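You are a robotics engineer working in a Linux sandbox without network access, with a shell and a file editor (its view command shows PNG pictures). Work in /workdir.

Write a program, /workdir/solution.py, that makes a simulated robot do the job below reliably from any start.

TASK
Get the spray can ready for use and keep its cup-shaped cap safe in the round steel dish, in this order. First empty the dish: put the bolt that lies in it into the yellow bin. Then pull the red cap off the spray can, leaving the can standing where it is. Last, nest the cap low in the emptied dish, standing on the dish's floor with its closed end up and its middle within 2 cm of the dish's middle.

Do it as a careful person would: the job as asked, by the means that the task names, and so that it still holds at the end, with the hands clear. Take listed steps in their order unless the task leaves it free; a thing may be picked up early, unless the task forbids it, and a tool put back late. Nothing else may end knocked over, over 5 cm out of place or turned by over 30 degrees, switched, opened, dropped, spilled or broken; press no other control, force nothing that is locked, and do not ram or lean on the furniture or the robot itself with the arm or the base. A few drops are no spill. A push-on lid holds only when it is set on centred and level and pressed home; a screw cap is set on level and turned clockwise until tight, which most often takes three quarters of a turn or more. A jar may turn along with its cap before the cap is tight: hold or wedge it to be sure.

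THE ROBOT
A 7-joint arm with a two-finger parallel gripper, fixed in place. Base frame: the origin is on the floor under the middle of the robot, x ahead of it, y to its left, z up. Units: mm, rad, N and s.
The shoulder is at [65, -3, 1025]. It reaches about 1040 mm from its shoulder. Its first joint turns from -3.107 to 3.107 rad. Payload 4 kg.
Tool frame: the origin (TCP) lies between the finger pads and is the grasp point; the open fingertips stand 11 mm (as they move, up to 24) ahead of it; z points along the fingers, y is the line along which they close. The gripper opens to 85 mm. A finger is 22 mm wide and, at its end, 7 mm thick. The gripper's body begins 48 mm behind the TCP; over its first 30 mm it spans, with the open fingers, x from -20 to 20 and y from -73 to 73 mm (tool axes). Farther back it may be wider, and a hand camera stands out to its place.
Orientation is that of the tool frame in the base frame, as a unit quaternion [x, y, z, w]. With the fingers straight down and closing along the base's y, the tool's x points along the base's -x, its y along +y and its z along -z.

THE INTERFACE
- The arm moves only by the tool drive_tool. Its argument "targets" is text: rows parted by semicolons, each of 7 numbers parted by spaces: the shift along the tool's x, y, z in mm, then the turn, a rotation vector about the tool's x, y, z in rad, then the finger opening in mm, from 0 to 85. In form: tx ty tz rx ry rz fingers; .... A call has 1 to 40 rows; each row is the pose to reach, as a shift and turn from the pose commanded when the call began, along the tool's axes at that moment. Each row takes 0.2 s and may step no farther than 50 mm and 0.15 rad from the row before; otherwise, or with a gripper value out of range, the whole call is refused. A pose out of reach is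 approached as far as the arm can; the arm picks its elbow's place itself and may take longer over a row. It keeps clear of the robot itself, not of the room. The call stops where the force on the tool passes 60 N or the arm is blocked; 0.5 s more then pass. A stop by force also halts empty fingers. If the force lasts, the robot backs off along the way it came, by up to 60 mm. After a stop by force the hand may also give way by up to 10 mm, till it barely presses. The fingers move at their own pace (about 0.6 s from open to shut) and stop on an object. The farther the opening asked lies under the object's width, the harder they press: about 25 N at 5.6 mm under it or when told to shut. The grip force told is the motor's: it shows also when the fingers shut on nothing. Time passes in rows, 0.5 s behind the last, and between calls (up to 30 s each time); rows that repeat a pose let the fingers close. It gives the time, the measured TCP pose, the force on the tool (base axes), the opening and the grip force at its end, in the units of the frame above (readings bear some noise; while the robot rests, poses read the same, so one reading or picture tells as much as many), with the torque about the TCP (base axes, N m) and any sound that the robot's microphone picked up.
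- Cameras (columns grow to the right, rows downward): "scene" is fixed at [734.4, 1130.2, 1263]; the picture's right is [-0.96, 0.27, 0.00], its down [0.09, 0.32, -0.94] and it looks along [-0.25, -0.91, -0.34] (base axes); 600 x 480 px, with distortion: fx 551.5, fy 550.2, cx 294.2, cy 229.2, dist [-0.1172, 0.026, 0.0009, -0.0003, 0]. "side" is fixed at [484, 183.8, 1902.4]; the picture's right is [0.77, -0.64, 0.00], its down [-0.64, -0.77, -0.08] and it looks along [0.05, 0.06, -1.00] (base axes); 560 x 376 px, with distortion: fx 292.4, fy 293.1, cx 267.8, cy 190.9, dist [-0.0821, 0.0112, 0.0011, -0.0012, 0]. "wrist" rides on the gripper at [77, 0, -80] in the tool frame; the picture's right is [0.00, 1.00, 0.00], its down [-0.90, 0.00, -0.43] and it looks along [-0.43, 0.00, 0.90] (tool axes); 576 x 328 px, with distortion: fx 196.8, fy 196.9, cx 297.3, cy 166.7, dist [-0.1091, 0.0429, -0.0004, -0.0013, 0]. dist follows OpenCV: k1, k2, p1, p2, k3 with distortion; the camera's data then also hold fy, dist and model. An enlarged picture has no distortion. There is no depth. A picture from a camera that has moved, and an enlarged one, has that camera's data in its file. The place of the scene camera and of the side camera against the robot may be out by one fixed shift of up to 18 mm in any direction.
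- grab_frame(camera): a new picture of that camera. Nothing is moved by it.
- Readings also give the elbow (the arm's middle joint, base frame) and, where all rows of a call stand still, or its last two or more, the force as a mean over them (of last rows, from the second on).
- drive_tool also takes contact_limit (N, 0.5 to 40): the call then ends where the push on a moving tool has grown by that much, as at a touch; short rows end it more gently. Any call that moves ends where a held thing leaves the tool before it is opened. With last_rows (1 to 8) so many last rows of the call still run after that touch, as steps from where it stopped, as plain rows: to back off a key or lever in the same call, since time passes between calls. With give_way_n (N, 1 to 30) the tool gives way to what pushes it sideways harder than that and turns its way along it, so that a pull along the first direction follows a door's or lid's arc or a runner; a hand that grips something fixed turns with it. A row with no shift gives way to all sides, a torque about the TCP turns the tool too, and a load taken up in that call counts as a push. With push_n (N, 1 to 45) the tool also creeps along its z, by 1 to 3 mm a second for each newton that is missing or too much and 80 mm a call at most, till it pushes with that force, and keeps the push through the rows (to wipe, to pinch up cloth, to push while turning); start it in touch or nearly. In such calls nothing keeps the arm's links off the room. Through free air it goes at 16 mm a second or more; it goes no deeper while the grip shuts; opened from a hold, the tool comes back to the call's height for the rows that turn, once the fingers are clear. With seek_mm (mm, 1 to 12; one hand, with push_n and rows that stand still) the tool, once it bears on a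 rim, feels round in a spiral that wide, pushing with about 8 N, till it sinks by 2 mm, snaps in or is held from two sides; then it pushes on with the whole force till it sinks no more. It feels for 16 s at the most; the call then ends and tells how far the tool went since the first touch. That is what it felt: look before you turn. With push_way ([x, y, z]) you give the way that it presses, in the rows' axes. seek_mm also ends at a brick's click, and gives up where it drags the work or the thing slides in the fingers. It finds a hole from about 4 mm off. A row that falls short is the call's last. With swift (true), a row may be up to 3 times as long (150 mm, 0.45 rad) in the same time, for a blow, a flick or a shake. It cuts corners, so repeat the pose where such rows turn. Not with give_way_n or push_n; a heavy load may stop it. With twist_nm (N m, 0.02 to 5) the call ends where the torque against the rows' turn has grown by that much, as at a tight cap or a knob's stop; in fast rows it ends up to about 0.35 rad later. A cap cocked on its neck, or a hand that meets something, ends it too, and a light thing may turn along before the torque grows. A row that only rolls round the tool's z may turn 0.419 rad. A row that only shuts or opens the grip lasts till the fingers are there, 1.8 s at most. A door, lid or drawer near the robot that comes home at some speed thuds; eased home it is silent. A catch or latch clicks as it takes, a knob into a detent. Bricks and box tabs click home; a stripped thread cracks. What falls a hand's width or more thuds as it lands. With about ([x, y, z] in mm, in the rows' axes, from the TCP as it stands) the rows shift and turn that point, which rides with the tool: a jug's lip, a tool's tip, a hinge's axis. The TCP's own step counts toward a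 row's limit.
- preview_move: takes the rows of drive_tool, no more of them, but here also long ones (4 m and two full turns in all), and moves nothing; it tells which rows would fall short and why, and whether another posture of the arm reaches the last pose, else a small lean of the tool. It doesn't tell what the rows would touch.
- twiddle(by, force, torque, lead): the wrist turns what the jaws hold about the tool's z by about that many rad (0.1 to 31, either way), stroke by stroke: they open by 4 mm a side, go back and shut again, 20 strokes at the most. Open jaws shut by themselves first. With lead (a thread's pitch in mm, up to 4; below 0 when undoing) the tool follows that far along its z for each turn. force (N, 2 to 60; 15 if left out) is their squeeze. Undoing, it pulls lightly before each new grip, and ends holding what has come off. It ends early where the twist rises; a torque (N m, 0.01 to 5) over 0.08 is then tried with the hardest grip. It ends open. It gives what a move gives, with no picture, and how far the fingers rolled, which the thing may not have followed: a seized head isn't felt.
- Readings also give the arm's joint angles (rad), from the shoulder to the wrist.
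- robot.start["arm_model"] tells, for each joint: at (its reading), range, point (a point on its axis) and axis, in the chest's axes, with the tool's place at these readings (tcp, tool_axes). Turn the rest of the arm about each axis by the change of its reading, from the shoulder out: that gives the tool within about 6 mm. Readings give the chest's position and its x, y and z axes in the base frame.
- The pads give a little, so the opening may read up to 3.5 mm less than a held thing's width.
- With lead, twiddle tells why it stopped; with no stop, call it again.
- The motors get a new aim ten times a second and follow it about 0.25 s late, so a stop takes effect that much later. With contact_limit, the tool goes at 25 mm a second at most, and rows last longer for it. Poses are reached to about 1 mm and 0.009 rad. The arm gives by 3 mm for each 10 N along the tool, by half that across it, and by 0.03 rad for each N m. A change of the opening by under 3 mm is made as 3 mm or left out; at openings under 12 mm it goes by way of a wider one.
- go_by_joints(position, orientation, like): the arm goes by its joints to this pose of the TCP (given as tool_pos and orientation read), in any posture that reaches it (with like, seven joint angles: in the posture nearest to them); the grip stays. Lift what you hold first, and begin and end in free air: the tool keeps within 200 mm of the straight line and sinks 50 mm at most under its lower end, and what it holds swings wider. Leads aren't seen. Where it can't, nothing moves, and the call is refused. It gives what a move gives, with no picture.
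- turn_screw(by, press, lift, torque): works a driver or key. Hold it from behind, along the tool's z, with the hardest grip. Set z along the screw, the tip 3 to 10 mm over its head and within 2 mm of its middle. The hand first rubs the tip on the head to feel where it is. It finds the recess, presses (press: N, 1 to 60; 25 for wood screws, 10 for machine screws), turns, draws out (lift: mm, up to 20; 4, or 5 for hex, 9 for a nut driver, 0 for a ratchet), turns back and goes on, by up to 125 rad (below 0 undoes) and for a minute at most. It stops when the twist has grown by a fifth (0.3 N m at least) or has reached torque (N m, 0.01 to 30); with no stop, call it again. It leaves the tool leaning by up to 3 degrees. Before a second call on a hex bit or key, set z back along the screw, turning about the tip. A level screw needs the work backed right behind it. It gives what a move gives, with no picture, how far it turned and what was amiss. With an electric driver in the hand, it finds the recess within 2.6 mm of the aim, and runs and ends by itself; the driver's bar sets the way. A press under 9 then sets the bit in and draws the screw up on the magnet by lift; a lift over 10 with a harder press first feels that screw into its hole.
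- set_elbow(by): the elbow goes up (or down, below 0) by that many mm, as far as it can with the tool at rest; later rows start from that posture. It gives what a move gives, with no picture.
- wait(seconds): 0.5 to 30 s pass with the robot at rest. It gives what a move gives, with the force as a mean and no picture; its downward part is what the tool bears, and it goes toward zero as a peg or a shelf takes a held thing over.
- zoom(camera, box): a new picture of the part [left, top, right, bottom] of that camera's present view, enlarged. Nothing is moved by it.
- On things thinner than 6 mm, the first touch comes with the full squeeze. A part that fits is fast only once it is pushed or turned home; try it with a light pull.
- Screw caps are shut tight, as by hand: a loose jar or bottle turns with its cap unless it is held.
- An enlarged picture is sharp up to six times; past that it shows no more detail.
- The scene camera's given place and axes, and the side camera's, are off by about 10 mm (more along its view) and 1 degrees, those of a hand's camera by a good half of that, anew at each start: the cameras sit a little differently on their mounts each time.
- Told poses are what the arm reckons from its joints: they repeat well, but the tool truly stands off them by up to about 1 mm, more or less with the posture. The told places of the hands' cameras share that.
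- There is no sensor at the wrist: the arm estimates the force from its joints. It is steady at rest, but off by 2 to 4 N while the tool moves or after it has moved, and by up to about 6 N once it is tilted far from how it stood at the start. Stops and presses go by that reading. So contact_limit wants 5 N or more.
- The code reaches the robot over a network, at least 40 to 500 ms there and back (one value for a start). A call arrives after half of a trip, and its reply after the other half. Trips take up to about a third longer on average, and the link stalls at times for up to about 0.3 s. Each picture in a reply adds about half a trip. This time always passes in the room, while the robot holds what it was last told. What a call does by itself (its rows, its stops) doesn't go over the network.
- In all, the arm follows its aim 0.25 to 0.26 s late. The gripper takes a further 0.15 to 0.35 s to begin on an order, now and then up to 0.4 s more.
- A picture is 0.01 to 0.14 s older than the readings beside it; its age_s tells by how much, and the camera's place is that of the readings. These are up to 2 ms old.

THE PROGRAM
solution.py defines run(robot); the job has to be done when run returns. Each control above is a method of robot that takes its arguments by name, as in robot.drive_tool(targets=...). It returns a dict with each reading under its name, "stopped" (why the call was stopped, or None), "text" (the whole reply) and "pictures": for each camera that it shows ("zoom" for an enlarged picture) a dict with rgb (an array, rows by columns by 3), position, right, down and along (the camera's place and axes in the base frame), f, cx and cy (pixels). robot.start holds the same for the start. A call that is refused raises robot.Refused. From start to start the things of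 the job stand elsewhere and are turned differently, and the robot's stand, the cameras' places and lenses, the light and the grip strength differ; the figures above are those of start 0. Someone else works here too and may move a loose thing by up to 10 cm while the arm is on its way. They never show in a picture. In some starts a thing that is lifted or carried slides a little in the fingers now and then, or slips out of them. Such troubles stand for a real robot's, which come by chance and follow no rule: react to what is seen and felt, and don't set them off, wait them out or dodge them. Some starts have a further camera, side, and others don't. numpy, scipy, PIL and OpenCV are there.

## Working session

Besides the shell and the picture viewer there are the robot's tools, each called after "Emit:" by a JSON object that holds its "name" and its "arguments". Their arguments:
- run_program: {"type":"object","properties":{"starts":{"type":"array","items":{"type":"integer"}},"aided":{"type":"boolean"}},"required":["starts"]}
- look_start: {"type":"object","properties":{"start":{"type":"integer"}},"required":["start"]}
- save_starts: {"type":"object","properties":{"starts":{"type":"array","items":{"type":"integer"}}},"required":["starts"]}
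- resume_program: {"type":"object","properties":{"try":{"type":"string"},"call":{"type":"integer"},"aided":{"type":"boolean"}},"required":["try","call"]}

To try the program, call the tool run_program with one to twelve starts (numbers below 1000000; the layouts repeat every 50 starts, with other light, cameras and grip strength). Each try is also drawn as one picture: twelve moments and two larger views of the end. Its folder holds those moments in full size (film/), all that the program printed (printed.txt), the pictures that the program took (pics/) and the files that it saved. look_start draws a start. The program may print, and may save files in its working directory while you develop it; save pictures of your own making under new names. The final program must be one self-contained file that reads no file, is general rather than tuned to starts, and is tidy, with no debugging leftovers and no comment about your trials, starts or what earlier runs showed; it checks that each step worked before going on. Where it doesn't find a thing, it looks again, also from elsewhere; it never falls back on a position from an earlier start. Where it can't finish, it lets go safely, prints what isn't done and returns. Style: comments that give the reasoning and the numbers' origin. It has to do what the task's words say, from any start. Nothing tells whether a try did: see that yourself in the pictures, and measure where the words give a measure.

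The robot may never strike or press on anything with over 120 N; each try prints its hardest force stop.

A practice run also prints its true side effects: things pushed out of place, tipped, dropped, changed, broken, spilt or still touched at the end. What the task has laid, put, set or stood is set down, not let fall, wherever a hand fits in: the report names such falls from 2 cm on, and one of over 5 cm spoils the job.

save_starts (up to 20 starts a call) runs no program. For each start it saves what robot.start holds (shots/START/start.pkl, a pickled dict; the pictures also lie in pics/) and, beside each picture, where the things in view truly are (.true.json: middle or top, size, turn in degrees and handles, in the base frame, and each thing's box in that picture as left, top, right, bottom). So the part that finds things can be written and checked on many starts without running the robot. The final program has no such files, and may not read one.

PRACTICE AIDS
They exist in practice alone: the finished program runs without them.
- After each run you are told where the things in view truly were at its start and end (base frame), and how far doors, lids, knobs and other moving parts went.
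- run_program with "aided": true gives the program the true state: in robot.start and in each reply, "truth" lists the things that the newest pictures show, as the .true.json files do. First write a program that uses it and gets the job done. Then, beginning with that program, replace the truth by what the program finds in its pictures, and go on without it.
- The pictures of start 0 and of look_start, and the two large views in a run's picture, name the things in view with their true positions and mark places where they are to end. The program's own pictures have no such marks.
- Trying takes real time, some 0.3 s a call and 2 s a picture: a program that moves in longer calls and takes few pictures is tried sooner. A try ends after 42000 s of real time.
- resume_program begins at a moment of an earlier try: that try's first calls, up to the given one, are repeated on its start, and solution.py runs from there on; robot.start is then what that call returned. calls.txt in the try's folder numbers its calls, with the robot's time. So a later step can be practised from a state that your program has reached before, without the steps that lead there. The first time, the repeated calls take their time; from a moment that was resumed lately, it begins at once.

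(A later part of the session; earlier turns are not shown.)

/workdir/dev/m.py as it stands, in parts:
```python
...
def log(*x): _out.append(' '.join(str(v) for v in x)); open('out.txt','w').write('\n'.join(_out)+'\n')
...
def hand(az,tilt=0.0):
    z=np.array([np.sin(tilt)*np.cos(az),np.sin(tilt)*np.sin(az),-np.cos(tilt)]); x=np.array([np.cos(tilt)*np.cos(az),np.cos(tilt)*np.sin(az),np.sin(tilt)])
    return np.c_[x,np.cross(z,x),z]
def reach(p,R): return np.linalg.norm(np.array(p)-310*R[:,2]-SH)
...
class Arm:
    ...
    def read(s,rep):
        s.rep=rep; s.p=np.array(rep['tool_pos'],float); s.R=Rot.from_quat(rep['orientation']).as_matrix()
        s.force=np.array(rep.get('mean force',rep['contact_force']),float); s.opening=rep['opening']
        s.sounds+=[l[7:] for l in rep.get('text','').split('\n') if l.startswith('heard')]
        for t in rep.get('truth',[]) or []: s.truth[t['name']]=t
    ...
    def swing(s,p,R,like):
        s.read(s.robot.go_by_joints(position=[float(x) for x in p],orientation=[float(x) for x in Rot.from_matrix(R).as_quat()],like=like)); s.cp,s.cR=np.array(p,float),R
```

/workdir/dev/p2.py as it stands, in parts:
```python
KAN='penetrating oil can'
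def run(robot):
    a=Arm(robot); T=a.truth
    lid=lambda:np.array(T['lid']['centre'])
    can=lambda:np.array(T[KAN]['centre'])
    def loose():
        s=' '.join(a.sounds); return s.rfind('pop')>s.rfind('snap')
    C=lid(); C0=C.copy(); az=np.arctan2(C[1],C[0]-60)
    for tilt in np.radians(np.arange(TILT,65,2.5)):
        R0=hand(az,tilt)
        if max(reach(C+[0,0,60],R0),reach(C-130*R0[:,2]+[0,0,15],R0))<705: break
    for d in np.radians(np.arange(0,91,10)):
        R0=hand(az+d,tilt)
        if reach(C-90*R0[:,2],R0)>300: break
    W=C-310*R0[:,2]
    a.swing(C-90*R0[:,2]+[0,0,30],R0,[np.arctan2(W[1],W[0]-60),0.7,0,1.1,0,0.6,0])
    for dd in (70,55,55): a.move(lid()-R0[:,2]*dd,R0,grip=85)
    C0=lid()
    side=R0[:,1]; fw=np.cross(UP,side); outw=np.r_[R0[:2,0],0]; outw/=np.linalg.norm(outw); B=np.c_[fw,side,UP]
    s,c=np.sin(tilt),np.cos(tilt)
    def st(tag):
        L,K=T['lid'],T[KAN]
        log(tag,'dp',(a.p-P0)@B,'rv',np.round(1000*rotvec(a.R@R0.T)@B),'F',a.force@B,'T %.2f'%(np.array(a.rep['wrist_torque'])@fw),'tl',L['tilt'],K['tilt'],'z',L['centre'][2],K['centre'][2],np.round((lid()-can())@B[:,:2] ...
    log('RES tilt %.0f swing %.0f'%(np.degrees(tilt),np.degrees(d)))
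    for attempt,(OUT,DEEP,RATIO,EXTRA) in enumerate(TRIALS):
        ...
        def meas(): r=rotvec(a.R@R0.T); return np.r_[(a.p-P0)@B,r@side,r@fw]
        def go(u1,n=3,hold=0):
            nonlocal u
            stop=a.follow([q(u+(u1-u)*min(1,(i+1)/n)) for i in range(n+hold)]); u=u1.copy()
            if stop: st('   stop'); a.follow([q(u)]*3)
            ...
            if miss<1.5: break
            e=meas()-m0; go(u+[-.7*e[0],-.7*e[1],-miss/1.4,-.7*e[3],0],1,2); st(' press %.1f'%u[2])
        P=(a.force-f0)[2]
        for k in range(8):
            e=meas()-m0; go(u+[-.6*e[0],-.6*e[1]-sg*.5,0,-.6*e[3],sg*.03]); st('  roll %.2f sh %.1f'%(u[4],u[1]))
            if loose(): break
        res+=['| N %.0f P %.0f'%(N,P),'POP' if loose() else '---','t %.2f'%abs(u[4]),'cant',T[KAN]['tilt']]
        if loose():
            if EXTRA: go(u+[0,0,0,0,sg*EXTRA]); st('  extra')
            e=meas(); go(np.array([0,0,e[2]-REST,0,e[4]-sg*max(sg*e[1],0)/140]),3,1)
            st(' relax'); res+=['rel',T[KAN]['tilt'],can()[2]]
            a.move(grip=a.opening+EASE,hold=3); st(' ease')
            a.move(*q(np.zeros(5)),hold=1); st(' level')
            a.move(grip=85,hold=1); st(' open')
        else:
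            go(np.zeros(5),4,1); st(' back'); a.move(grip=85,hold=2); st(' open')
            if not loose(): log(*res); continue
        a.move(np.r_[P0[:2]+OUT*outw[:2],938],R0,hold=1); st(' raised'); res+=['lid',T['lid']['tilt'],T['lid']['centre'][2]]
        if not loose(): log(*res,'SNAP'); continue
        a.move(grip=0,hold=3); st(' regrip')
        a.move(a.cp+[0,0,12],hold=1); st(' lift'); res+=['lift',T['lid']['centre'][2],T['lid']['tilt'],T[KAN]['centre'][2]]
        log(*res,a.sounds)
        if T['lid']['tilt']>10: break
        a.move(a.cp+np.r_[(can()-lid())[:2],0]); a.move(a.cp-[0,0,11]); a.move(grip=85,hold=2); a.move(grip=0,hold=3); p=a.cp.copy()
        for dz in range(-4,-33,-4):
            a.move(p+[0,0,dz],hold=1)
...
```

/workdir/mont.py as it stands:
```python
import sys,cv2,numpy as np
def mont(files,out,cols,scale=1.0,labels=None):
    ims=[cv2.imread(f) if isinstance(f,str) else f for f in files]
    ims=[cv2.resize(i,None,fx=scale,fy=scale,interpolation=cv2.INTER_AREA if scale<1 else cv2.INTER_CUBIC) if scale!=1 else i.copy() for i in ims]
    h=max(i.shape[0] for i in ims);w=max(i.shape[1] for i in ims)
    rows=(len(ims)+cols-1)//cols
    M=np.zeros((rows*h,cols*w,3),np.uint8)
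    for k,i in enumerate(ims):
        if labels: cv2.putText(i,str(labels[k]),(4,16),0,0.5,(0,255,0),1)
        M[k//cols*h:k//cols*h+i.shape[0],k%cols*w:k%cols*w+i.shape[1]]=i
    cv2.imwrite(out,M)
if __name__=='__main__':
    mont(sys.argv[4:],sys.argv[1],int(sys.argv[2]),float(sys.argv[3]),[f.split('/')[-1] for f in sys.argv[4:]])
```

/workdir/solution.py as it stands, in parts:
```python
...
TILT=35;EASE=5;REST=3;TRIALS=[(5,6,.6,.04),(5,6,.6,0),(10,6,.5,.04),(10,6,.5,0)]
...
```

```bash
cd /workdir; for i in 9 11 14; do echo == $i; head -${N:-15} runs/027_start$i/out.txt | sed 's/  */ /g'; done
```

```text
== 9
RES tilt 35 swing 0
grip dp [-0.4 -0.1 -0. ] rv [-3. 2. -3.] F [ 0.3 -0.9 1. ] T -0.08 tl 0 0 z 933.0 861.0 [0. 0.] o 65.5 [] 
 press -11.0 dp [ 1.7 -0.3 0.2] rv [-1. 18. -0.] F [-3.6 -0. 14.4] T -0.03 tl 1 1 z 933.0 861.0 [ 1. -1.] o 65.5 [] 
 press -12.5 dp [-0.4 0.3 -0.3] rv [ 1. 5. -3.] F [-3.6 -0.1 15.7] T -0.01 tl 0 0 z 933.0 861.0 [0. 0.] o 65.5 [] 
 roll -0.03 sh 0.4 dp [ 0.7 0.4 -1. ] rv [-23. 4. 2.] F [-2.3 -0.1 14.6] T 0.17 tl 0 0 z 933.0 861.0 [0. 0.] o 65.5 [] 
 roll -0.06 sh 0.6 dp [ 0.8 -1. -1.2] rv [-37. 5. 1.] F [ 1. -1.9 12.8] T 0.43 tl 1 1 z 933.0 861.0 [ 1. -1.] o 65.5 [] 
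 roll -0.09 sh 1.7 dp [ 0.6 -1.1 -2.7] rv [-67. 4. 3.] F [ 1.8 -2.4 11.6] T 0.47 tl 1 0 z 933.0 861.0 [ 0. -1.] o 66.1 ['pop'] 
 extra dp [ 0.5 -4.2 -2.2] rv [-95. 8. 6.] F [ 2.6 -4.7 11.7] T 1.15 tl 2 2 z 934.0 862.0 [-1. -4.] o 66.1 ['snap'] 
 relax dp [ 1. 0.1 -3.1] rv [-61. 3. -0.] F [0.9 0.4 3.2] T 0.06 tl 0 0 z 933.0 861.0 [ 0. -1.] o 66.1 ['snap'] 
 ease dp [ 0.2 -0. -5. ] rv [-65. 2. 0.] F [ 1.1 -0.5 1.2] T -0.00 tl 0 0 z 932.0 861.0 [0. 0.] o 71.6 ['snap'] 
 level dp [-0. 0.1 0.4] rv [ 0. -0. -2.] F [ 1.4 -0.6 0.2] T -0.05 tl 0 0 z 932.0 861.0 [0. 0.] o 71.6 ['snap'] 
 open dp [-0.2 0.1 0.2] rv [-2. 1. -3.] F [ 1.2 -0.4 0.1] T -0.03 tl 0 0 z 932.0 861.0 [0. 0.] o 85.3 ['snap'] 
 raised dp [ 5.1 0.1 16.2] rv [-2. 1. -3.] F [ 0.3 0. -0.2] T -0.05 tl 0 0 z 932.0 861.0 [0. 0.] o 85.3 ['snap'] 
RES (5, 6, 0.6, 0.04) z0 933.0 | N 26 P 15 POP t 0.09 cant 0 rel 0 861.0 lid 0 932.0 SNAP
grip dp [-0.2 0.2 -0. ] rv [ 0. -0. -2.] F [1.1 0.5 0.8] T -0.06 tl 0 0 z 932.0 861.0 [0. 0.] o 65.2 [] 
== 11
RES tilt 35 swing 0
grip dp [0.1 0. 0.2] rv [ 1. 1. -3.] F [-0.4 0.3 0.6] T 0.12 tl 0 0 z 933.0 861.0 [0. 0.] o 65.2 [] 
 press -8.8 dp [ 0.6 -0.3 0.3] rv [ 2. 13. -4.] F [-4.4 0.7 11.3] T 0.14 tl 0 0 z 933.0 861.0 [ 1. -0.] o 65.2 [] 
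 press -10.0 dp [ 1. -0. 0.3] rv [ 3. 7. -2.] F [-4.8 1. 12. ] T 0.13 tl 0 0 z 933.0 861.0 [0. 0.] o 65.2 [] 
 roll -0.03 sh 0.8 dp [ 0.5 0.2 -0.7] rv [-17. 6. -2.] F [-3.2 1.1 11.5] T 0.33 tl 0 0 z 933.0 861.0 [0. 0.] o 65.2 [] 
 roll -0.06 sh 1.2 dp [ 1.1 -1.4 -0.5] rv [-35. -2. 1.] F [-0.4 -1.8 9.8] T 0.73 tl 1 1 z 933.0 861.0 [ 1. -1.] o 65.5 [] 
 roll -0.09 sh 2.6 dp [ 0.9 -0.9 -2.1] rv [-67. 2. 0.] F [ 1.9 -3.5 8.5] T 0.48 tl 1 0 z 933.0 861.0 [-2. -1.] o 65.5 [] 
 roll -0.12 sh 3.7 dp [ 0.5 -2.1 -2.4] rv [-85. 3. 6.] F [ 1.2 -4.6 8.4] T 0.68 tl 2 1 z 933.0 861.0 [-1. -2.] o 66.0 [] 
 roll -0.15 sh 5.5 dp [ 0.1 -0.7 -1.3] rv [-124. 0. 8.] F [ 0.3 -3.4 10.2] T 0.94 tl 4 3 z 934.0 862.0 [-1. -5.] o 66.0 [] 
 roll -0.18 sh 6.4 dp [-0.1 0.9 -0.8] rv [-150. 7. 3.] F [-0.3 -4. 11. ] T 0.77 tl 5 5 z 935.0 863.0 [-1. -7.] o 66.0 [] 
 roll -0.21 sh 6.4 dp [ 0.4 -1.2 -0.2] rv [-175. 1. 6.] F [ 0.7 -4.9 11.7] T 0.95 tl 7 6 z 935.0 864.0 [-1. -8.] o 66.0 [] 
 roll -0.24 sh 7.6 dp [0.2 0.7 0.3] rv [-206. 5. 1.] F [ 0.3 -4.6 10.8] T 0.84 tl 8 8 z 936.0 864.0 [ -0. -11.] o 66.5 [] 
 back dp [ 0.4 -0.4 1.3] rv [-2. 0. -4.] F [-0.4 0.3 -1.4] T 0.16 tl 2 3 z 937.0 865.0 [-1. 2.] o 65.5 [] 
 open dp [ 0.1 -0.2 0.2] rv [-2. 0. -4.] F [-0.3 -0.1 -1.6] T -0.07 tl 1 0 z 933.0 861.0 [-0. -1.] o 85.2 [] 
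RES (5, 6, 0.6, 0.04) z0 933.0 | N 21 P 11 --- t 0.24 cant 8
== 14
RES tilt 35 swing 0
grip dp [-0.5 0.2 -0.1] rv [ 2. 1. -2.] F [0.4 0.8 0.9] T 0.11 tl 0 0 z 933.0 861.0 [0. 0.] o 66.0 [] 
 press -10.1 dp [ 0.1 0.1 -0.5] rv [-1. 13. -2.] F [-3.8 1.9 15.9] T 0.11 tl 0 0 z 933.0 861.0 [0. 0.] o 66.0 [] 
 roll -0.03 sh 0.6 dp [ 0.5 -0.3 -1.6] rv [-26. 8. -1.] F [-4. 0.5 14.8] T 0.16 tl 0 0 z 933.0 861.0 [0. 0.] o 66.0 [] 
 roll -0.06 sh 1.3 dp [ 0.5 -0.5 -1.9] rv [-38. 7. 4.] F [-2.1 -0.2 13.9] T 0.52 tl 0 0 z 933.0 861.0 [ 1. -1.] o 66.3 [] 
 roll -0.09 sh 2.2 dp [-0.5 -0.4 -3.9] rv [-75. -3. 5.] F [-1.8 -2.8 10.5] T 0.53 tl 1 0 z 933.0 861.0 [ 1. -2.] o 66.3 [] 
 roll -0.12 sh 3.1 dp [-0.7 -1.8 -3.7] rv [-92. 3. 2.] F [-0.3 -2.9 9.9] T 0.80 tl 1 1 z 933.0 861.0 [-1. -2.] o 66.3 [] 
 roll -0.15 sh 4.8 dp [-0.5 -1.2 -3.4] rv [-111. 5. 2.] F [-0.2 -4.8 9.1] T 0.90 tl 2 1 z 933.0 862.0 [ 1. -4.] o 66.3 [] 
 roll -0.18 sh 6.1 dp [ 0.4 0.7 -2.7] rv [-144. 2. 4.] F [ 0.2 -5.4 12.1] T 0.75 tl 4 3 z 934.0 862.0 [-0. -6.] o 66.3 [] 
 roll -0.21 sh 6.3 dp [ 0.6 0.3 -2.2] rv [-174. 3. 5.] F [ 1.4 -5.2 13.8] T 0.72 tl 6 5 z 935.0 863.0 [ 0. -8.] o 66.8 [] 
 roll -0.24 sh 6.7 dp [ 0.4 0.8 -2.1] rv [-202. 2. 3.] F [ 0.4 -6. 13.8] T 0.81 tl 7 6 z 935.0 864.0 [ 1. -9.] o 66.8 [] 
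 back dp [0.1 0.2 0.6] rv [-1. 2. -1.] F [ 0.2 -0.6 2.1] T 0.03 tl 4 4 z 938.0 866.0 [0. 4.] o 66.0 [] 
 open dp [-0.4 0.3 -0. ] rv [-1. 2. -1.] F [ 0.5 -1. 1.9] T 0.02 tl 0 1 z 933.0 861.0 [ 1. -1.] o 85.3 [] 
RES (5, 6, 0.6, 0.04) z0 933.0 | N 24 P 15 --- t 0.24 cant 6
grip dp [0.1 0.2 0.3] rv [-5. 3. -2.] F [ 0.3 -0.3 1.7] T -0.12 tl 1 0 z 933.0 861.0 [-0. -1.] o 66.3 [] 
```

```bash
cd /workdir && python - <<'EOF'
s=open('dev/p2.py').read()
a=s.index("    for tilt in np.radians"); b=s.index("    for dd in (70")
s=s[:a]+'''    tilt=np.radians(TILT)
    for d in -np.radians(np.arange(0,91,5)):
        R0=hand(az+d,tilt)
        if reach(C-90*R0[:,2],R0)>330: break
    W=C-310*R0[:,2]
    a.swing(C-90*R0[:,2]+[0,0,30],R0,[np.arctan2(W[1],W[0]-60),0.7,0,1.9,0,-0.8,0])
    log('RES',a.rep['joint angles'])
'''+s[b:]
s=s.replace("for dd in (70,55,55)","for dd in (80,65,65)")
s=s.replace("P0[:2]+OUT*outw[:2],938]","P0[:2],938]")
open('dev/p3.py','w').write(s)
EOF
./mk p3.py "TILT=70;EASE=5;REST=2;TRIALS=[(5,11,.6,0),(5,11,.45,0),(5,14,.6,0),(5,11,.6,.03)]"
```

```text
(no output)
```

Emit:
{"name": "run_program", "arguments": {"starts": [0,7,9,11,13,14], "aided": true}}

```text
start 0: the program ran to its end; ended at 89 s after 66 calls; force stops 0; side effects: none; picture: runs/028_start0/film.png
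truly, at the start (base frame, mm): bolt middle [585.0, 250.0, 803.0], turned -90.0 degrees; parts bin middle [567.0, 26.0, 842.0], turned 123.0 degrees; penetrating oil can middle [620.0, 684.0, 861.0], turned -120.0 degrees; lid middle [620.0, 684.0, 933.0], turned -120.0 degrees; parts dish top [585.0, 250.0, 794.0], turned -90.0 degrees
truly, at the end (base frame, mm): bolt middle [585.0, 250.0, 803.0], turned -90.0 degrees; parts bin middle [567.0, 26.0, 842.0], turned 123.0 degrees; penetrating oil can middle [631.0, 679.0, 861.0], turned -121.0 degrees; lid middle [631.0, 679.0, 932.0], turned -120.0 degrees; parts dish top [585.0, 250.0, 794.0], turned -90.0 degrees; nipple tray middle [605.0, 970.0, 788.0], turned -90.0 degrees; printed hang tag middle [1037.0, 766.0, 780.0], turned -90.0 degrees; steel parts dish middle [585.0, 250.0, 801.0], turned -90.0 degrees

start 7: the program ran to its end; ended at 112 s after 67 calls; force stops 0; side effects: none; picture: runs/028_start7/film.png
truly, at the start (base frame, mm): bolt middle [535.0, 250.0, 803.0], turned -90.0 degrees; parts bin middle [517.0, -150.0, 842.0], turned -121.0 degrees; penetrating oil can middle [483.0, 561.0, 861.0], turned 154.0 degrees; lid middle [483.0, 561.0, 933.0], turned 154.0 degrees; parts dish top [535.0, 250.0, 794.0], turned -90.0 degrees; steel parts dish middle [535.0, 250.0, 801.0], turned -90.0 degrees
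truly, at the end (base frame, mm): bolt middle [535.0, 250.0, 803.0], turned -90.0 degrees; parts bin middle [517.0, -150.0, 842.0], turned -121.0 degrees; penetrating oil can middle [477.0, 565.0, 861.0], turned 155.0 degrees; lid middle [1112.0, 519.0, 812.0], turned 153.0 degrees; parts dish top [535.0, 250.0, 794.0], turned -90.0 degrees; steel parts dish middle [535.0, 250.0, 801.0], turned -90.0 degrees; nipple tray middle [555.0, 970.0, 788.0], turned -90.0 degrees

start 9: the program ran to its end; ended at 113 s after 64 calls; force stops 0; side effects: none; picture: runs/028_start9/film.png
truly, at the start (base frame, mm): bolt middle [535.0, 150.0, 803.0], turned -90.0 degrees; parts bin middle [493.0, -266.0, 842.0], turned -17.0 degrees; penetrating oil can middle [483.0, 449.0, 861.0], turned -56.0 degrees; lid middle [483.0, 449.0, 933.0], turned -56.0 degrees; parts dish top [535.0, 150.0, 794.0], turned -90.0 degrees; steel parts dish middle [535.0, 150.0, 801.0], turned -90.0 degrees
truly, at the end (base frame, mm): bolt middle [535.0, 150.0, 803.0], turned -90.0 degrees; parts bin middle [493.0, -266.0, 842.0], turned -17.0 degrees; penetrating oil can middle [487.0, 449.0, 861.0], turned -63.0 degrees; lid middle [487.0, 449.0, 932.0], turned -63.0 degrees; parts dish top [535.0, 150.0, 794.0], turned -90.0 degrees; steel parts dish middle [535.0, 150.0, 801.0], turned -90.0 degrees; nipple tray middle [555.0, 870.0, 788.0], turned -90.0 degrees

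start 11: the program ran to its end; ended at 120 s after 70 calls; force stops 0; side effects: none; picture: runs/028_start11/film.png
truly, at the start (base frame, mm): bolt middle [535.0, 250.0, 803.0], turned -90.0 degrees; parts bin middle [573.0, -44.0, 842.0], turned -5.0 degrees; penetrating oil can middle [548.0, 414.0, 861.0], turned 30.0 degrees; lid middle [548.0, 414.0, 933.0], turned 30.0 degrees; parts dish top [535.0, 250.0, 794.0], turned -90.0 degrees
truly, at the end (base frame, mm): bolt middle [535.0, 250.0, 803.0], turned -90.0 degrees; parts bin middle [573.0, -44.0, 842.0], turned -5.0 degrees; penetrating oil can middle [552.0, 407.0, 861.0], turned 22.0 degrees; lid middle [552.0, 407.0, 933.0], turned 22.0 degrees; parts dish top [535.0, 250.0, 794.0], turned -90.0 degrees; steel parts dish middle [535.0, 250.0, 801.0], turned -90.0 degrees

start 13: the program ran to its end; ended at 111 s after 67 calls; force stops 0; side effects: none; picture: runs/028_start13/film.png
truly, at the start (base frame, mm): bolt middle [535.0, 200.0, 803.0], turned -90.0 degrees; parts bin middle [557.0, -228.0, 842.0], turned -162.0 degrees; penetrating oil can middle [626.0, 531.0, 861.0], turned -45.0 degrees; lid middle [626.0, 531.0, 933.0], turned -45.0 degrees; parts dish top [535.0, 200.0, 794.0], turned -90.0 degrees
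truly, at the end (base frame, mm): bolt middle [535.0, 200.0, 803.0], turned -90.0 degrees; parts bin middle [557.0, -228.0, 842.0], turned -162.0 degrees; penetrating oil can middle [629.0, 532.0, 861.0], turned -38.0 degrees; lid middle [629.0, 532.0, 932.0], turned -37.0 degrees; parts dish top [535.0, 200.0, 794.0], turned -90.0 degrees; steel parts dish middle [535.0, 200.0, 801.0], turned -90.0 degrees; large brown leaf middle [1021.0, 522.0, 782.0], turned -90.0 degrees; nipple tray middle [555.0, 920.0, 788.0], turned -90.0 degrees; printed hang tag middle [987.0, 716.0, 780.0], turned -90.0 degrees; hang tag cord middle [1026.0, 610.0, 782.0]

start 14: the program crashed; ended at 0 s after 1 calls; force stops 0; side effects: none; picture: runs/028_start14/film.png
truly, at the start (base frame, mm): bolt middle [485.0, 200.0, 803.0], turned -90.0 degrees; parts bin middle [528.0, -57.0, 842.0], turned 9.0 degrees; penetrating oil can middle [441.0, 355.0, 861.0], turned -12.0 degrees; lid middle [441.0, 355.0, 933.0], turned -12.0 degrees; parts dish top [485.0, 200.0, 794.0], turned -90.0 degrees; steel parts dish middle [485.0, 200.0, 801.0], turned -90.0 degrees
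truly, at the end (base frame, mm): bolt middle [485.0, 200.0, 803.0], turned -90.0 degrees; parts bin middle [528.0, -57.0, 842.0], turned 9.0 degrees; penetrating oil can middle [441.0, 355.0, 861.0], turned -12.0 degrees; lid middle [441.0, 355.0, 933.0], turned -12.0 degrees; parts dish top [485.0, 200.0, 794.0], turned -90.0 degrees; steel parts dish middle [485.0, 200.0, 801.0], turned -90.0 degrees
Traceback (most recent call last):
  File "solution.py", line 47, in run
    a.swing(C-90*R0[:,2]+[0,0,30],R0,[np.arctan2(W[1],W[0]-60),0.7,0,1.9,0,-0.8,0])
    ~~~~~~~^^^^^^^^^^^^^^^^^^^^^^^^^^^^^^^^^^^^^^^^^^^^^^^^^^^^^^^^^^^^^^^^^^^^^^^^
  File "solution.py", line 32, in swing
    s.read(s.robot.go_by_joints(position=[float(x) for x in p],orientation=[float(x) for x in Rot.from_matrix(R).as_quat()],like=like)); s.cp,s.cR=np.array(p,float),R
           ~~~~~~~~~~~~~~~~~~~~^^^^^^^^^^^^^^^^^^^^^^^^^^^^^^^^^^^^^^^^^^^^^^^^^^^^^^^^^^^^^^^^^^^^^^^^^^^^^^^^^^^^^^^^^^^^^^^^^^^^^^^
Refused: it found no way there; nothing moved
```

```bash
cd /workdir; for d in runs/028_*; do echo $d; grep RES $d/out.txt | cut -c5-; done
```

```text
runs/028_start0
[0.766, 0.782, -0.188, 1.607, -0.136, -0.466, 0.244]
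tilt 70 swing -0
(5, 11, 0.6, 0) z0 933.0 | N 25 P 13 POP t 0.12 cant 1 rel 0 861.0 lid 0 932.0 SNAP
(5, 11, 0.45, 0) z0 932.0 | N 25 P 10 --- t 0.24 cant 8
(5, 14, 0.6, 0) z0 932.0 | N 24 P 13 --- t 0.24 cant 7
(5, 11, 0.6, 0.03) z0 932.0 | N 25 P 14 --- t 0.24 cant 8
runs/028_start11
[1.845, 0.7, 0.946, 2.222, -0.852, -0.518, -0.063]
tilt 70 swing -25
(5, 11, 0.6, 0) z0 933.0 | N 22 P 12 --- t 0.24 cant 7
(5, 11, 0.45, 0) z0 933.0 | N 21 P 10 --- t 0.24 cant 8
(5, 14, 0.6, 0) z0 933.0 | N 21 P 14 --- t 0.24 cant 8
(5, 11, 0.6, 0.03) z0 933.0 | N 21 P 13 --- t 0.24 cant 7
runs/028_start13
[0.682, 0.611, -0.093, 1.995, -0.035, -0.681, 0.08]
tilt 70 swing -0
(5, 11, 0.6, 0) z0 933.0 | N 29 P 16 POP t 0.12 cant 1 rel 0 861.0 lid 0 932.0 SNAP
(5, 11, 0.45, 0) z0 932.0 | N 30 P 12 --- t 0.24 cant 10
(5, 14, 0.6, 0) z0 932.0 | N 30 P 16 --- t 0.24 cant 7
(5, 11, 0.6, 0.03) z0 932.0 | N 30 P 17 --- t 0.24 cant 8
runs/028_start14
runs/028_start7
[0.881, 0.532, -0.18, 2.222, -0.286, -0.86, 0.209]
tilt 70 swing -5
(5, 11, 0.6, 0) z0 933.0 | N 45 P 25 POP t 0.09 cant 0 rel 0 861.0 lid 0 932.0 SNAP
(5, 11, 0.45, 0) z0 932.0 | N 45 P 19 POP t 0.15 cant 4 rel 4 863.0 lid 0 932.0 SNAP
(5, 14, 0.6, 0) z0 932.0 | N 45 P 26 POP t 0.12 cant 0 rel 0 861.0 lid 0 932.0 SNAP
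(5, 11, 0.6, 0.03) z0 932.0 | N 44 P 25 POP t 0.21 cant 3 rel 2 862.0 lid 90 812.0 lift 812.0 90 866.0 ['pop', 'thud']
runs/028_start9
[0.726, 0.796, -0.97, 2.154, -1.168, -1.648, 0.646]
tilt 70 swing -30
(5, 11, 0.6, 0) z0 933.0 | N 25 P 14 POP t 0.12 cant 0 rel 0 861.0 lid 0 932.0 SNAP
(5, 11, 0.45, 0) z0 932.0 | N 26 P 11 --- t 0.24 cant 7
(5, 14, 0.6, 0) z0 932.0 | N 25 P 15 --- t 0.24 cant 8
(5, 11, 0.6, 0.03) z0 932.0 | N 26 P 14 --- t 0.24 cant 6grep: runs/028_start14/out.txt: No such file or directory
```

```bash
cd /workdir; for i in 9 11 7; do echo == $i; sed -n 3,15p runs/028_start$i/out.txt | sed 's/  */ /g'; done; echo; tail -16 runs/028_start7/out.txt | sed 's/  */ /g'
```

```text
== 9
grip dp [-0.2 0.1 -0.1] rv [-1. -2. 1.] F [ 0.3 -0.7 0.7] T -0.16 tl 0 0 z 933.0 861.0 [0. 0.] o 65.5 [] 
 press -10.8 dp [-0.3 -0. -0.3] rv [-1. 11. 1.] F [-2.9 1.1 14.5] T -0.21 tl 0 0 z 933.0 861.0 [0. 0.] o 65.5 [] 
 roll -0.03 sh 0.6 dp [-0. -0.3 -0.5] rv [-12. 12. 0.] F [-2.8 0.3 15.9] T 0.05 tl 0 0 z 933.0 861.0 [0. 0.] o 66.1 [] 
 roll -0.06 sh 1.3 dp [ 0.4 -0.7 -1. ] rv [-35. -1. 3.] F [-0.4 -2.6 13.7] T 0.45 tl 0 0 z 933.0 861.0 [0. 0.] o 66.4 [] 
 roll -0.09 sh 2.3 dp [ 0.5 -1.8 -1.3] rv [-54. -4. 3.] F [ 0.1 -4.6 12.8] T 0.73 tl 1 1 z 933.0 861.0 [ 0. -1.] o 66.7 [] 
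 roll -0.12 sh 3.9 dp [-0.4 0.9 -2.8] rv [-88. -2. 2.] F [ 0.2 -3.7 9.8] T 0.58 tl 1 0 z 933.0 861.0 [ 1. -2.] o 66.7 ['pop'] 
 relax dp [ 0.1 0.8 -2.7] rv [-89. -0. -0.] F [-0.3 0.2 3.7] T -0.19 tl 1 0 z 933.0 861.0 [-1. -1.] o 66.7 ['pop'] 
 ease dp [ 0.1 -0.3 -4.7] rv [-89. -0. -0.] F [ 0.8 -1. 1.9] T -0.17 tl 0 0 z 932.0 861.0 [ 0. -1.] o 71.9 ['snap'] 
 level dp [-0.1 -0.4 0.2] rv [-1. -2. -3.] F [ 1.1 -1. 0.4] T -0.19 tl 0 0 z 932.0 861.0 [ 0. -1.] o 71.9 ['snap'] 
 open dp [-0.1 -0.5 0.2] rv [-2. -2. -2.] F [ 1.2 -1.1 0.4] T -0.18 tl 0 0 z 932.0 861.0 [ 0. -1.] o 84.7 ['snap'] 
 raised dp [ 0. -0. 25.3] rv [-2. -2. -2.] F [ 0.2 -0.8 -0.4] T -0.28 tl 0 0 z 932.0 861.0 [ 0. -1.] o 84.7 ['snap'] 
RES (5, 11, 0.6, 0) z0 933.0 | N 25 P 14 POP t 0.12 cant 0 rel 0 861.0 lid 0 932.0 SNAP
grip dp [-0.3 0.4 -0. ] rv [-2. -0. -2.] F [ 0.9 -0.5 0.3] T -0.29 tl 0 0 z 932.0 861.0 [-1. -0.] o 66.1 [] 
== 11
grip dp [ 0.2 -0.1 -0.1] rv [ 0. -1. 2.] F [1.1 1.3 1.3] T -0.06 tl 0 0 z 933.0 861.0 [1. 1.] o 65.5 [] 
 press -9.2 dp [ 0.4 -1. -0.8] rv [ 7. 10. 1.] F [-1.7 2.1 13.7] T 0.01 tl 0 0 z 933.0 861.0 [0. 0.] o 65.5 [] 
 roll -0.03 sh 1.1 dp [ 0.6 -0.8 -1.2] rv [-11. 9. 5.] F [-0.4 0.5 11.9] T 0.34 tl 0 0 z 933.0 861.0 [0. 0.] o 65.5 [] 
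 roll -0.06 sh 2.0 dp [ 0.7 -1. -2.1] rv [-32. 3. 5.] F [ 0.5 0.2 11. ] T 0.56 tl 0 0 z 933.0 861.0 [0. 0.] o 66.0 [] 
 roll -0.09 sh 3.1 dp [ 0.6 -1.4 -2.6] rv [-58. -3. 1.] F [ 2.6 -1.2 8.4] T 0.96 tl 0 0 z 933.0 861.0 [ 0. -1.] o 66.5 [] 
 roll -0.12 sh 4.4 dp [ 0.6 0.2 -3.2] rv [-87. -4. 0.] F [ 2.7 -2.5 7.4] T 0.76 tl 1 1 z 933.0 861.0 [ 0. -1.] o 67.2 [] 
 stop dp [ 0.4 -0.6 -2.7] rv [-113. 4. 5.] F [1.8 2.2 1.4] T 0.13 tl 2 2 z 934.0 862.0 [-0. -2.] o 67.2 [] STOP
 roll -0.15 sh 4.7 dp [ 0. 1.4 -2.5] rv [-121. 3. 2.] F [ 1.9 -1.7 9.3] T 0.70 tl 3 2 z 934.0 862.0 [ 1. -3.] o 67.2 [] 
 stop dp [ 0.8 0.9 -2.5] rv [-144. -1. 1.] F [2.1 2.6 0.3] T 0.21 tl 3 3 z 934.0 863.0 [ 1. -5.] o 67.6 [] STOP
 roll -0.18 sh 4.3 dp [ 0.5 -0.1 -2.3] rv [-149. 3. 4.] F [ 3.4 -0.9 7.5] T 0.76 tl 4 4 z 935.0 863.0 [ 0. -5.] o 67.2 [] 
 stop dp [ 0.4 -0.4 -1.9] rv [-175. -4. 1.] F [1.8 3.1 0. ] T 0.22 tl 5 5 z 935.0 864.0 [ 1. -7.] o 67.2 [] STOP
 roll -0.21 sh 4.8 dp [ 0.4 1.3 -2. ] rv [-181. 1. 8.] F [ 1.6 -1.3 8.6] T 0.73 tl 6 6 z 935.0 864.0 [ 1. -7.] o 67.2 [] 
 stop dp [ 0.3 0.3 -2. ] rv [-205. 1. 3.] F [1.3 1.4 0.8] T 0.04 tl 7 7 z 936.0 864.0 [ 1. -9.] o 67.2 [] STOP
== 7
grip dp [-0.4 -0.5 0.4] rv [-4. 2. 3.] F [-0.8 -2.5 -2. ] T -0.46 tl 0 0 z 933.0 861.0 [0. 0.] o 65.5 [] 
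 press -18.6 dp [ 0.1 -0.6 0.3] rv [-4. 27. 3.] F [-8.5 -1.7 20.1] T -0.45 tl 0 0 z 933.0 861.0 [1. 1.] o 65.5 [] 
 press -21.4 dp [ 1.4 -0.8 0.7] rv [-4. 19. 0.] F [-6.8 -2.2 21.8] T -0.46 tl 1 1 z 933.0 861.0 [1. 0.] o 65.5 [] 
 press -22.9 dp [ 1.3 -0.7 0.7] rv [-3. 18. 1.] F [-6.1 -2.3 23.1] T -0.42 tl 1 1 z 933.0 861.0 [1. 0.] o 65.5 [] 
 roll -0.03 sh 0.9 dp [ 0.5 -1.1 0.3] rv [-9. 7. 4.] F [-5.6 -3.4 22.1] T 0.27 tl 0 0 z 933.0 861.0 [0. 0.] o 65.5 [] 
 roll -0.06 sh 1.7 dp [ 0.7 -1.6 -0.1] rv [-27. 2. 3.] F [-4. -5.5 22.1] T 0.67 tl 1 0 z 933.0 861.0 [ 1. -1.] o 66.0 [] 
 roll -0.09 sh 2.9 dp [ 0.5 -1. -1.1] rv [-47. -5. 6.] F [-1.5 -5.9 21.5] T 0.85 tl 0 0 z 933.0 861.0 [0. 0.] o 66.3 ['pop'] 
 relax dp [ 0.6 -0.2 -1.1] rv [-45. -2. -3.] F [-0.3 -3.2 2.4] T -0.38 tl 0 0 z 933.0 861.0 [ 1. -1.] o 66.3 ['pop'] 
 ease dp [ 0.5 -0. -2.9] rv [-35. -1. -4.] F [ 0.5 -2.6 -1. ] T -0.28 tl 0 0 z 932.0 861.0 [0. 0.] o 71.2 ['snap'] 
 level dp [ 0.2 -0.4 -0. ] rv [-2. -2. -4.] F [-0.8 -1.6 -1.7] T -0.29 tl 0 0 z 932.0 861.0 [0. 0.] o 71.2 ['snap'] 
 open dp [ 0.3 -0.5 -0. ] rv [-2. -2. -4.] F [-0.7 -1.6 -1.7] T -0.29 tl 0 0 z 932.0 861.0 [0. 0.] o 85.3 ['snap'] 
 raised dp [ 0.1 -0.3 25.9] rv [-2. -2. -4.] F [ 0.3 -2.2 -2.4] T -0.30 tl 0 0 z 932.0 861.0 [0. 0.] o 85.3 ['snap'] 
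RES (5, 11, 0.6, 0) z0 933.0 | N 45 P 25 POP t 0.09 cant 0 rel 0 861.0 lid 0 932.0 SNAP

 roll -0.03 sh 0.0 dp [ 0.2 -0.8 0.3] rv [-11. 5. -1.] F [-5.9 -1.5 22.8] T -0.08 tl 0 0 z 932.0 861.0 [0. 0.] o 66.0 [] 
 roll -0.06 sh 0.8 dp [ 0.4 -0.7 -0.2] rv [-28. 10. 2.] F [-4.8 -3.5 21.8] T 0.43 tl 0 0 z 932.0 861.0 [ 0. -1.] o 66.0 [] 
 roll -0.09 sh 1.5 dp [ 0.8 -1.6 -0.6] rv [-50. -0. 2.] F [-2.6 -3.5 22.2] T 0.73 tl 0 0 z 933.0 861.0 [ 1. -1.] o 66.0 [] 
 roll -0.12 sh 2.7 dp [ 1.1 -3.3 -0.7] rv [-73. 4. 2.] F [-1.3 -6.8 21.9] T 1.09 tl 1 1 z 933.0 861.0 [-1. -2.] o 66.3 [] 
 roll -0.15 sh 4.9 dp [ 0.6 -4.3 -0.6] rv [-88. 5. 8.] F [ 1.3 -9.1 20.1] T 1.49 tl 2 2 z 933.0 862.0 [-1. -2.] o 66.3 [] 
 roll -0.18 sh 7.7 dp [ 0.4 -0.2 -1.1] rv [-118. 5. 6.] F [ 0.6 -8.6 19.4] T 1.33 tl 2 2 z 934.0 862.0 [ 1. -3.] o 67.1 [] 
 roll -0.21 sh 8.1 dp [-0.3 -2.3 -0.7] rv [-144. 6. 8.] F [ 1. -11.1 20.6] T 1.50 tl 4 3 z 934.0 863.0 [-0. -5.] o 66.8 ['pop'] 
 extra dp [-0.6 -3.4 -1.3] rv [-173. 5. 6.] F [ 1.1 -12.8 20.1] T 1.37 tl 5 4 z 934.0 863.0 [-1. -7.] o 67.1 ['pop'] 
 relax dp [-0.1 0.6 -1.8] rv [-143. 2. -1.] F [ 0.2 -1.8 1. ] T -0.29 tl 3 2 z 934.0 862.0 [-0. -5.] o 67.1 ['pop'] 
 ease dp [-0.1 0.5 -3.2] rv [-144. 1. 1.] F [-0.4 -1.5 -1.7] T -0.35 tl 93 1 z 814.0 861.0 [351. 296.] o 72.0 ['thud'] 
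 level dp [0.1 0.4 0.1] rv [-4. 1. -0.] F [-1. -1.4 -3.4] T -0.28 tl 90 1 z 813.0 861.0 [389. 503.] o 72.0 ['thud'] 
 open dp [-0. -0. -0.] rv [ 4. -2. -1.] F [-0.7 -1.8 -2.8] T -0.34 tl 90 0 z 812.0 861.0 [388. 497.] o 85.3 ['thud'] 
 raised dp [ 0.1 0.2 25.6] rv [ 4. -2. -1.] F [ 0.1 -3. -2.1] T -0.27 tl 90 0 z 812.0 861.0 [388. 497.] o 85.3 ['thud'] 
 regrip dp [ 1.5 1. 31.8] rv [-2. 12. -2.] F [-0.5 -1. 1.6] T -0.27 tl 90 0 z 812.0 861.0 [387. 502.] o 14.8 ['thud'] 
 lift dp [-0.1 0. 36.6] rv [-2. -3. 0.] F [-1. -2.3 -6. ] T -0.40 tl 90 1 z 812.0 866.0 [390. 503.] o 14.8 ['thud'] 
RES (5, 11, 0.6, 0.03) z0 932.0 | N 44 P 25 POP t 0.21 cant 3 rel 2 862.0 lid 90 812.0 lift 812.0 90 866.0 ['pop', 'thud']
```

```bash
cd /workdir && python - <<'EOF'
s=open('dev/p2.py').read()
s=s.replace("    def st(tag):\n","""    cam=robot.start['pictures']['scene']; dd=C0-[0,0,18]-cam['position']; zz=dd@cam['along']; uc=np.array([cam['f']*(dd@cam['right'])/zz+cam['cx'],cam['f']*(dd@cam['down'])/zz+cam['cy']]); hw=cam['f']*62/zz
    shots=[]
    def st(tag):
        im=robot.zoom(camera='scene',box=[int(uc[0]-hw),int(uc[1]-hw*.8),int(uc[0]+hw),int(uc[1]+hw*.8)])['pictures']['zoom']['rgb'][:,:,::-1].copy()
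        cv2.putText(im,tag+str(a.sounds[-1:]),(5,25),0,.9,(0,255,0),2); shots.append(cv2.resize(im,(400,320),interpolation=cv2.INTER_AREA)); cv2.imwrite('s%02d.png'%len(shots),shots[-1])
""")
s=s.replace("e[2]-REST,0,e[4]-sg*max(sg*e[1],0)/140]","e[2]-REST,0,e[4]+sg*MORE]")
open('dev/p4.py','w').write(s)
EOF
./mk p4.py "TILT=35;EASE=5;REST=-1;MORE=0.02;TRIALS=[(5,6,.6,0)]"
```

```text
(no output)
```

Emit:
{"name": "run_program", "arguments": {"starts": [13], "aided": true}}

```text
start 13: the program ran to its end; ended at 44 s after 32 calls; force stops 0; side effects: none; picture: runs/029_start13/film.png
truly, at the start (base frame, mm): bolt middle [535.0, 200.0, 803.0], turned -90.0 degrees; parts bin middle [557.0, -228.0, 842.0], turned -162.0 degrees; penetrating oil can middle [626.0, 531.0, 861.0], turned -45.0 degrees; lid middle [626.0, 531.0, 933.0], turned -45.0 degrees; parts dish top [535.0, 200.0, 794.0], turned -90.0 degrees
truly, at the end (base frame, mm): bolt middle [535.0, 200.0, 803.0], turned -90.0 degrees; parts bin middle [557.0, -228.0, 842.0], turned -162.0 degrees; penetrating oil can middle [629.0, 529.0, 861.0], turned -44.0 degrees; lid middle [628.0, 529.0, 932.0], turned -44.0 degrees; parts dish top [535.0, 200.0, 794.0], turned -90.0 degrees; steel parts dish middle [535.0, 200.0, 801.0], turned -90.0 degrees; large brown leaf middle [1021.0, 522.0, 782.0], turned -90.0 degrees; nipple tray middle [555.0, 920.0, 788.0], turned -90.0 degrees; printed hang tag middle [987.0, 716.0, 780.0], turned -90.0 degrees; hang tag cord middle [1026.0, 610.0, 782.0]
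```

```bash
cd /workdir; d=$(ls -d runs/029_*); cat $d/out.txt | sed 's/  */ /g'; python mont.py v/a.png 4 1 $(ls $d/s*.png | tail -n +4 | head -12)
```

```text
RES tilt 35 swing 0
grip dp [-0.5 0.2 0.2] rv [-0. -1. 5.] F [-1.3 1.6 1.9] T 0.26 tl 0 0 z 933.0 861.0 [0. 0.] o 66.0 [] 
 press -12.6 dp [ 1.6 -0.2 0.4] rv [-1. 15. 2.] F [-5. 1.5 10.9] T 0.05 tl 1 1 z 933.0 861.0 [ 1. -0.] o 66.0 [] 
 press -18.8 dp [ 1.2 -0.2 0.2] rv [-1. 15. 2.] F [-5.8 1.2 17. ] T 0.36 tl 1 1 z 933.0 861.0 [0. 0.] o 66.0 [] 
 press -20.6 dp [ 0.2 0. -0.1] rv [-0. -1. 5.] F [-5.5 2.4 18.8] T 0.26 tl 0 0 z 933.0 861.0 [0. 0.] o 66.0 [] 
 roll -0.03 sh 1.1 dp [-0.1 0.2 -0.9] rv [-18. 5. 2.] F [-4.8 1.1 17.9] T 0.45 tl 0 0 z 933.0 861.0 [0. 0.] o 66.0 [] 
 roll -0.06 sh 1.6 dp [ 0.5 -0.6 -1.1] rv [-35. 3. 3.] F [-1.9 1.1 17.5] T 1.00 tl 0 0 z 933.0 861.0 [ 1. -1.] o 66.4 [] 
 stop dp [ 0.5 -2.3 -1.3] rv [-52. -5. 2.] F [-2. 0.7 0.9] T 0.13 tl 1 1 z 933.0 861.0 [-0. -1.] o 66.4 [] STOP
 roll -0.09 sh 2.6 dp [ 0.8 -0.4 -3.1] rv [-69. 1. 4.] F [-0.6 -1. 14.9] T 0.71 tl 0 0 z 933.0 861.0 [-0. -1.] o 66.8 ['pop'] 
 relax dp [ 0.7 -0.3 -2.7] rv [-82. 2. -3.] F [-0.2 0.4 1.2] T 0.36 tl 1 1 z 933.0 861.0 [-0. -3.] o 66.8 ['pop'] 
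 ease dp [ 0.8 -0.1 -2.7] rv [-89. -3. -3.] F [-0.5 1.9 0.6] T 0.14 tl 0 0 z 932.0 861.0 [ 1. -1.] o 72.0 ['snap'] 
 level dp [1.3 0. 0.1] rv [-3. -1. -1.] F [-1.9 1.1 0.7] T 0.01 tl 0 0 z 932.0 861.0 [-1. -1.] o 72.0 ['snap'] 
 open dp [ 1.1 0.1 -0.2] rv [-5. -1. -1.] F [-1.7 0.7 0.6] T -0.01 tl 0 0 z 932.0 861.0 [-1. -1.] o 84.8 ['snap'] 
 raised dp [ 5.6 0.3 15.6] rv [-5. -1. -1.] F [-1.3 0.3 1.8] T 0.00 tl 0 0 z 932.0 861.0 [-1. -1.] o 84.8 ['snap'] 
RES (5, 6, 0.6, 0) z0 933.0 | N 29 P 17 POP t 0.09 cant 0 rel 1 861.0 lid 0 932.0 SNAP
```

View /workdir/v/a.png

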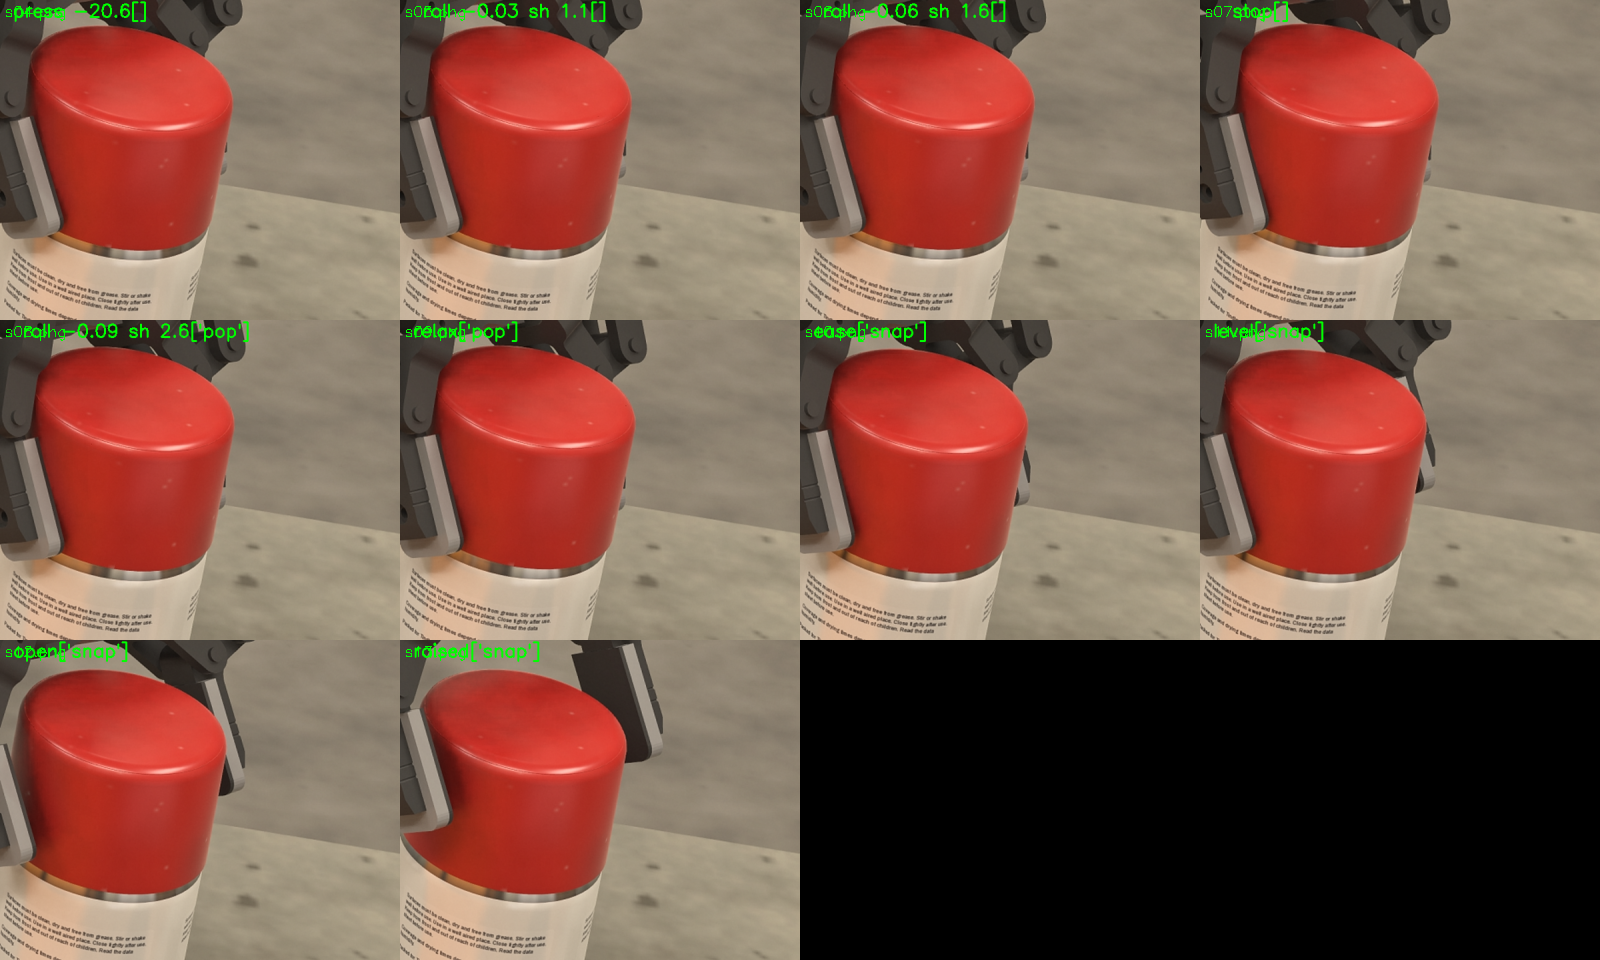

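```bash
cd /workdir && python - <<'EOF'
s=open('dev/p3.py').read()
s=s.replace("            if EXTRA: go(u+[0,0,0,0,sg*EXTRA]); st('  extra')\n","""            for k in range(EXTRA):
                e=meas()-m0; miss=want-(a.force-f0)[2]
                go(u+[-.6*e[0],-.8*e[1]-sg*.7,-miss/1.8,-.6*e[3],sg*.025]); st('  extra')
            res+=['dt',T['lid']['tilt'],T[KAN]['tilt']]
""")
s=s.replace("[np.arctan2(W[1],W[0]-60),0.7,0,1.9,0,-0.8,0]","[np.arctan2(W[1],W[0]-60),0.7,0,1.7,0,-0.4,0]")
open('dev/p3.py','w').write(s)
EOF
./mk p3.py "TILT=60;EASE=5;REST=0;TRIALS=[(6,7,.6,3),(6,7,.65,2),(6,4,.6,2),(6,4,.7,2)]"
```

```text
(no output)
```

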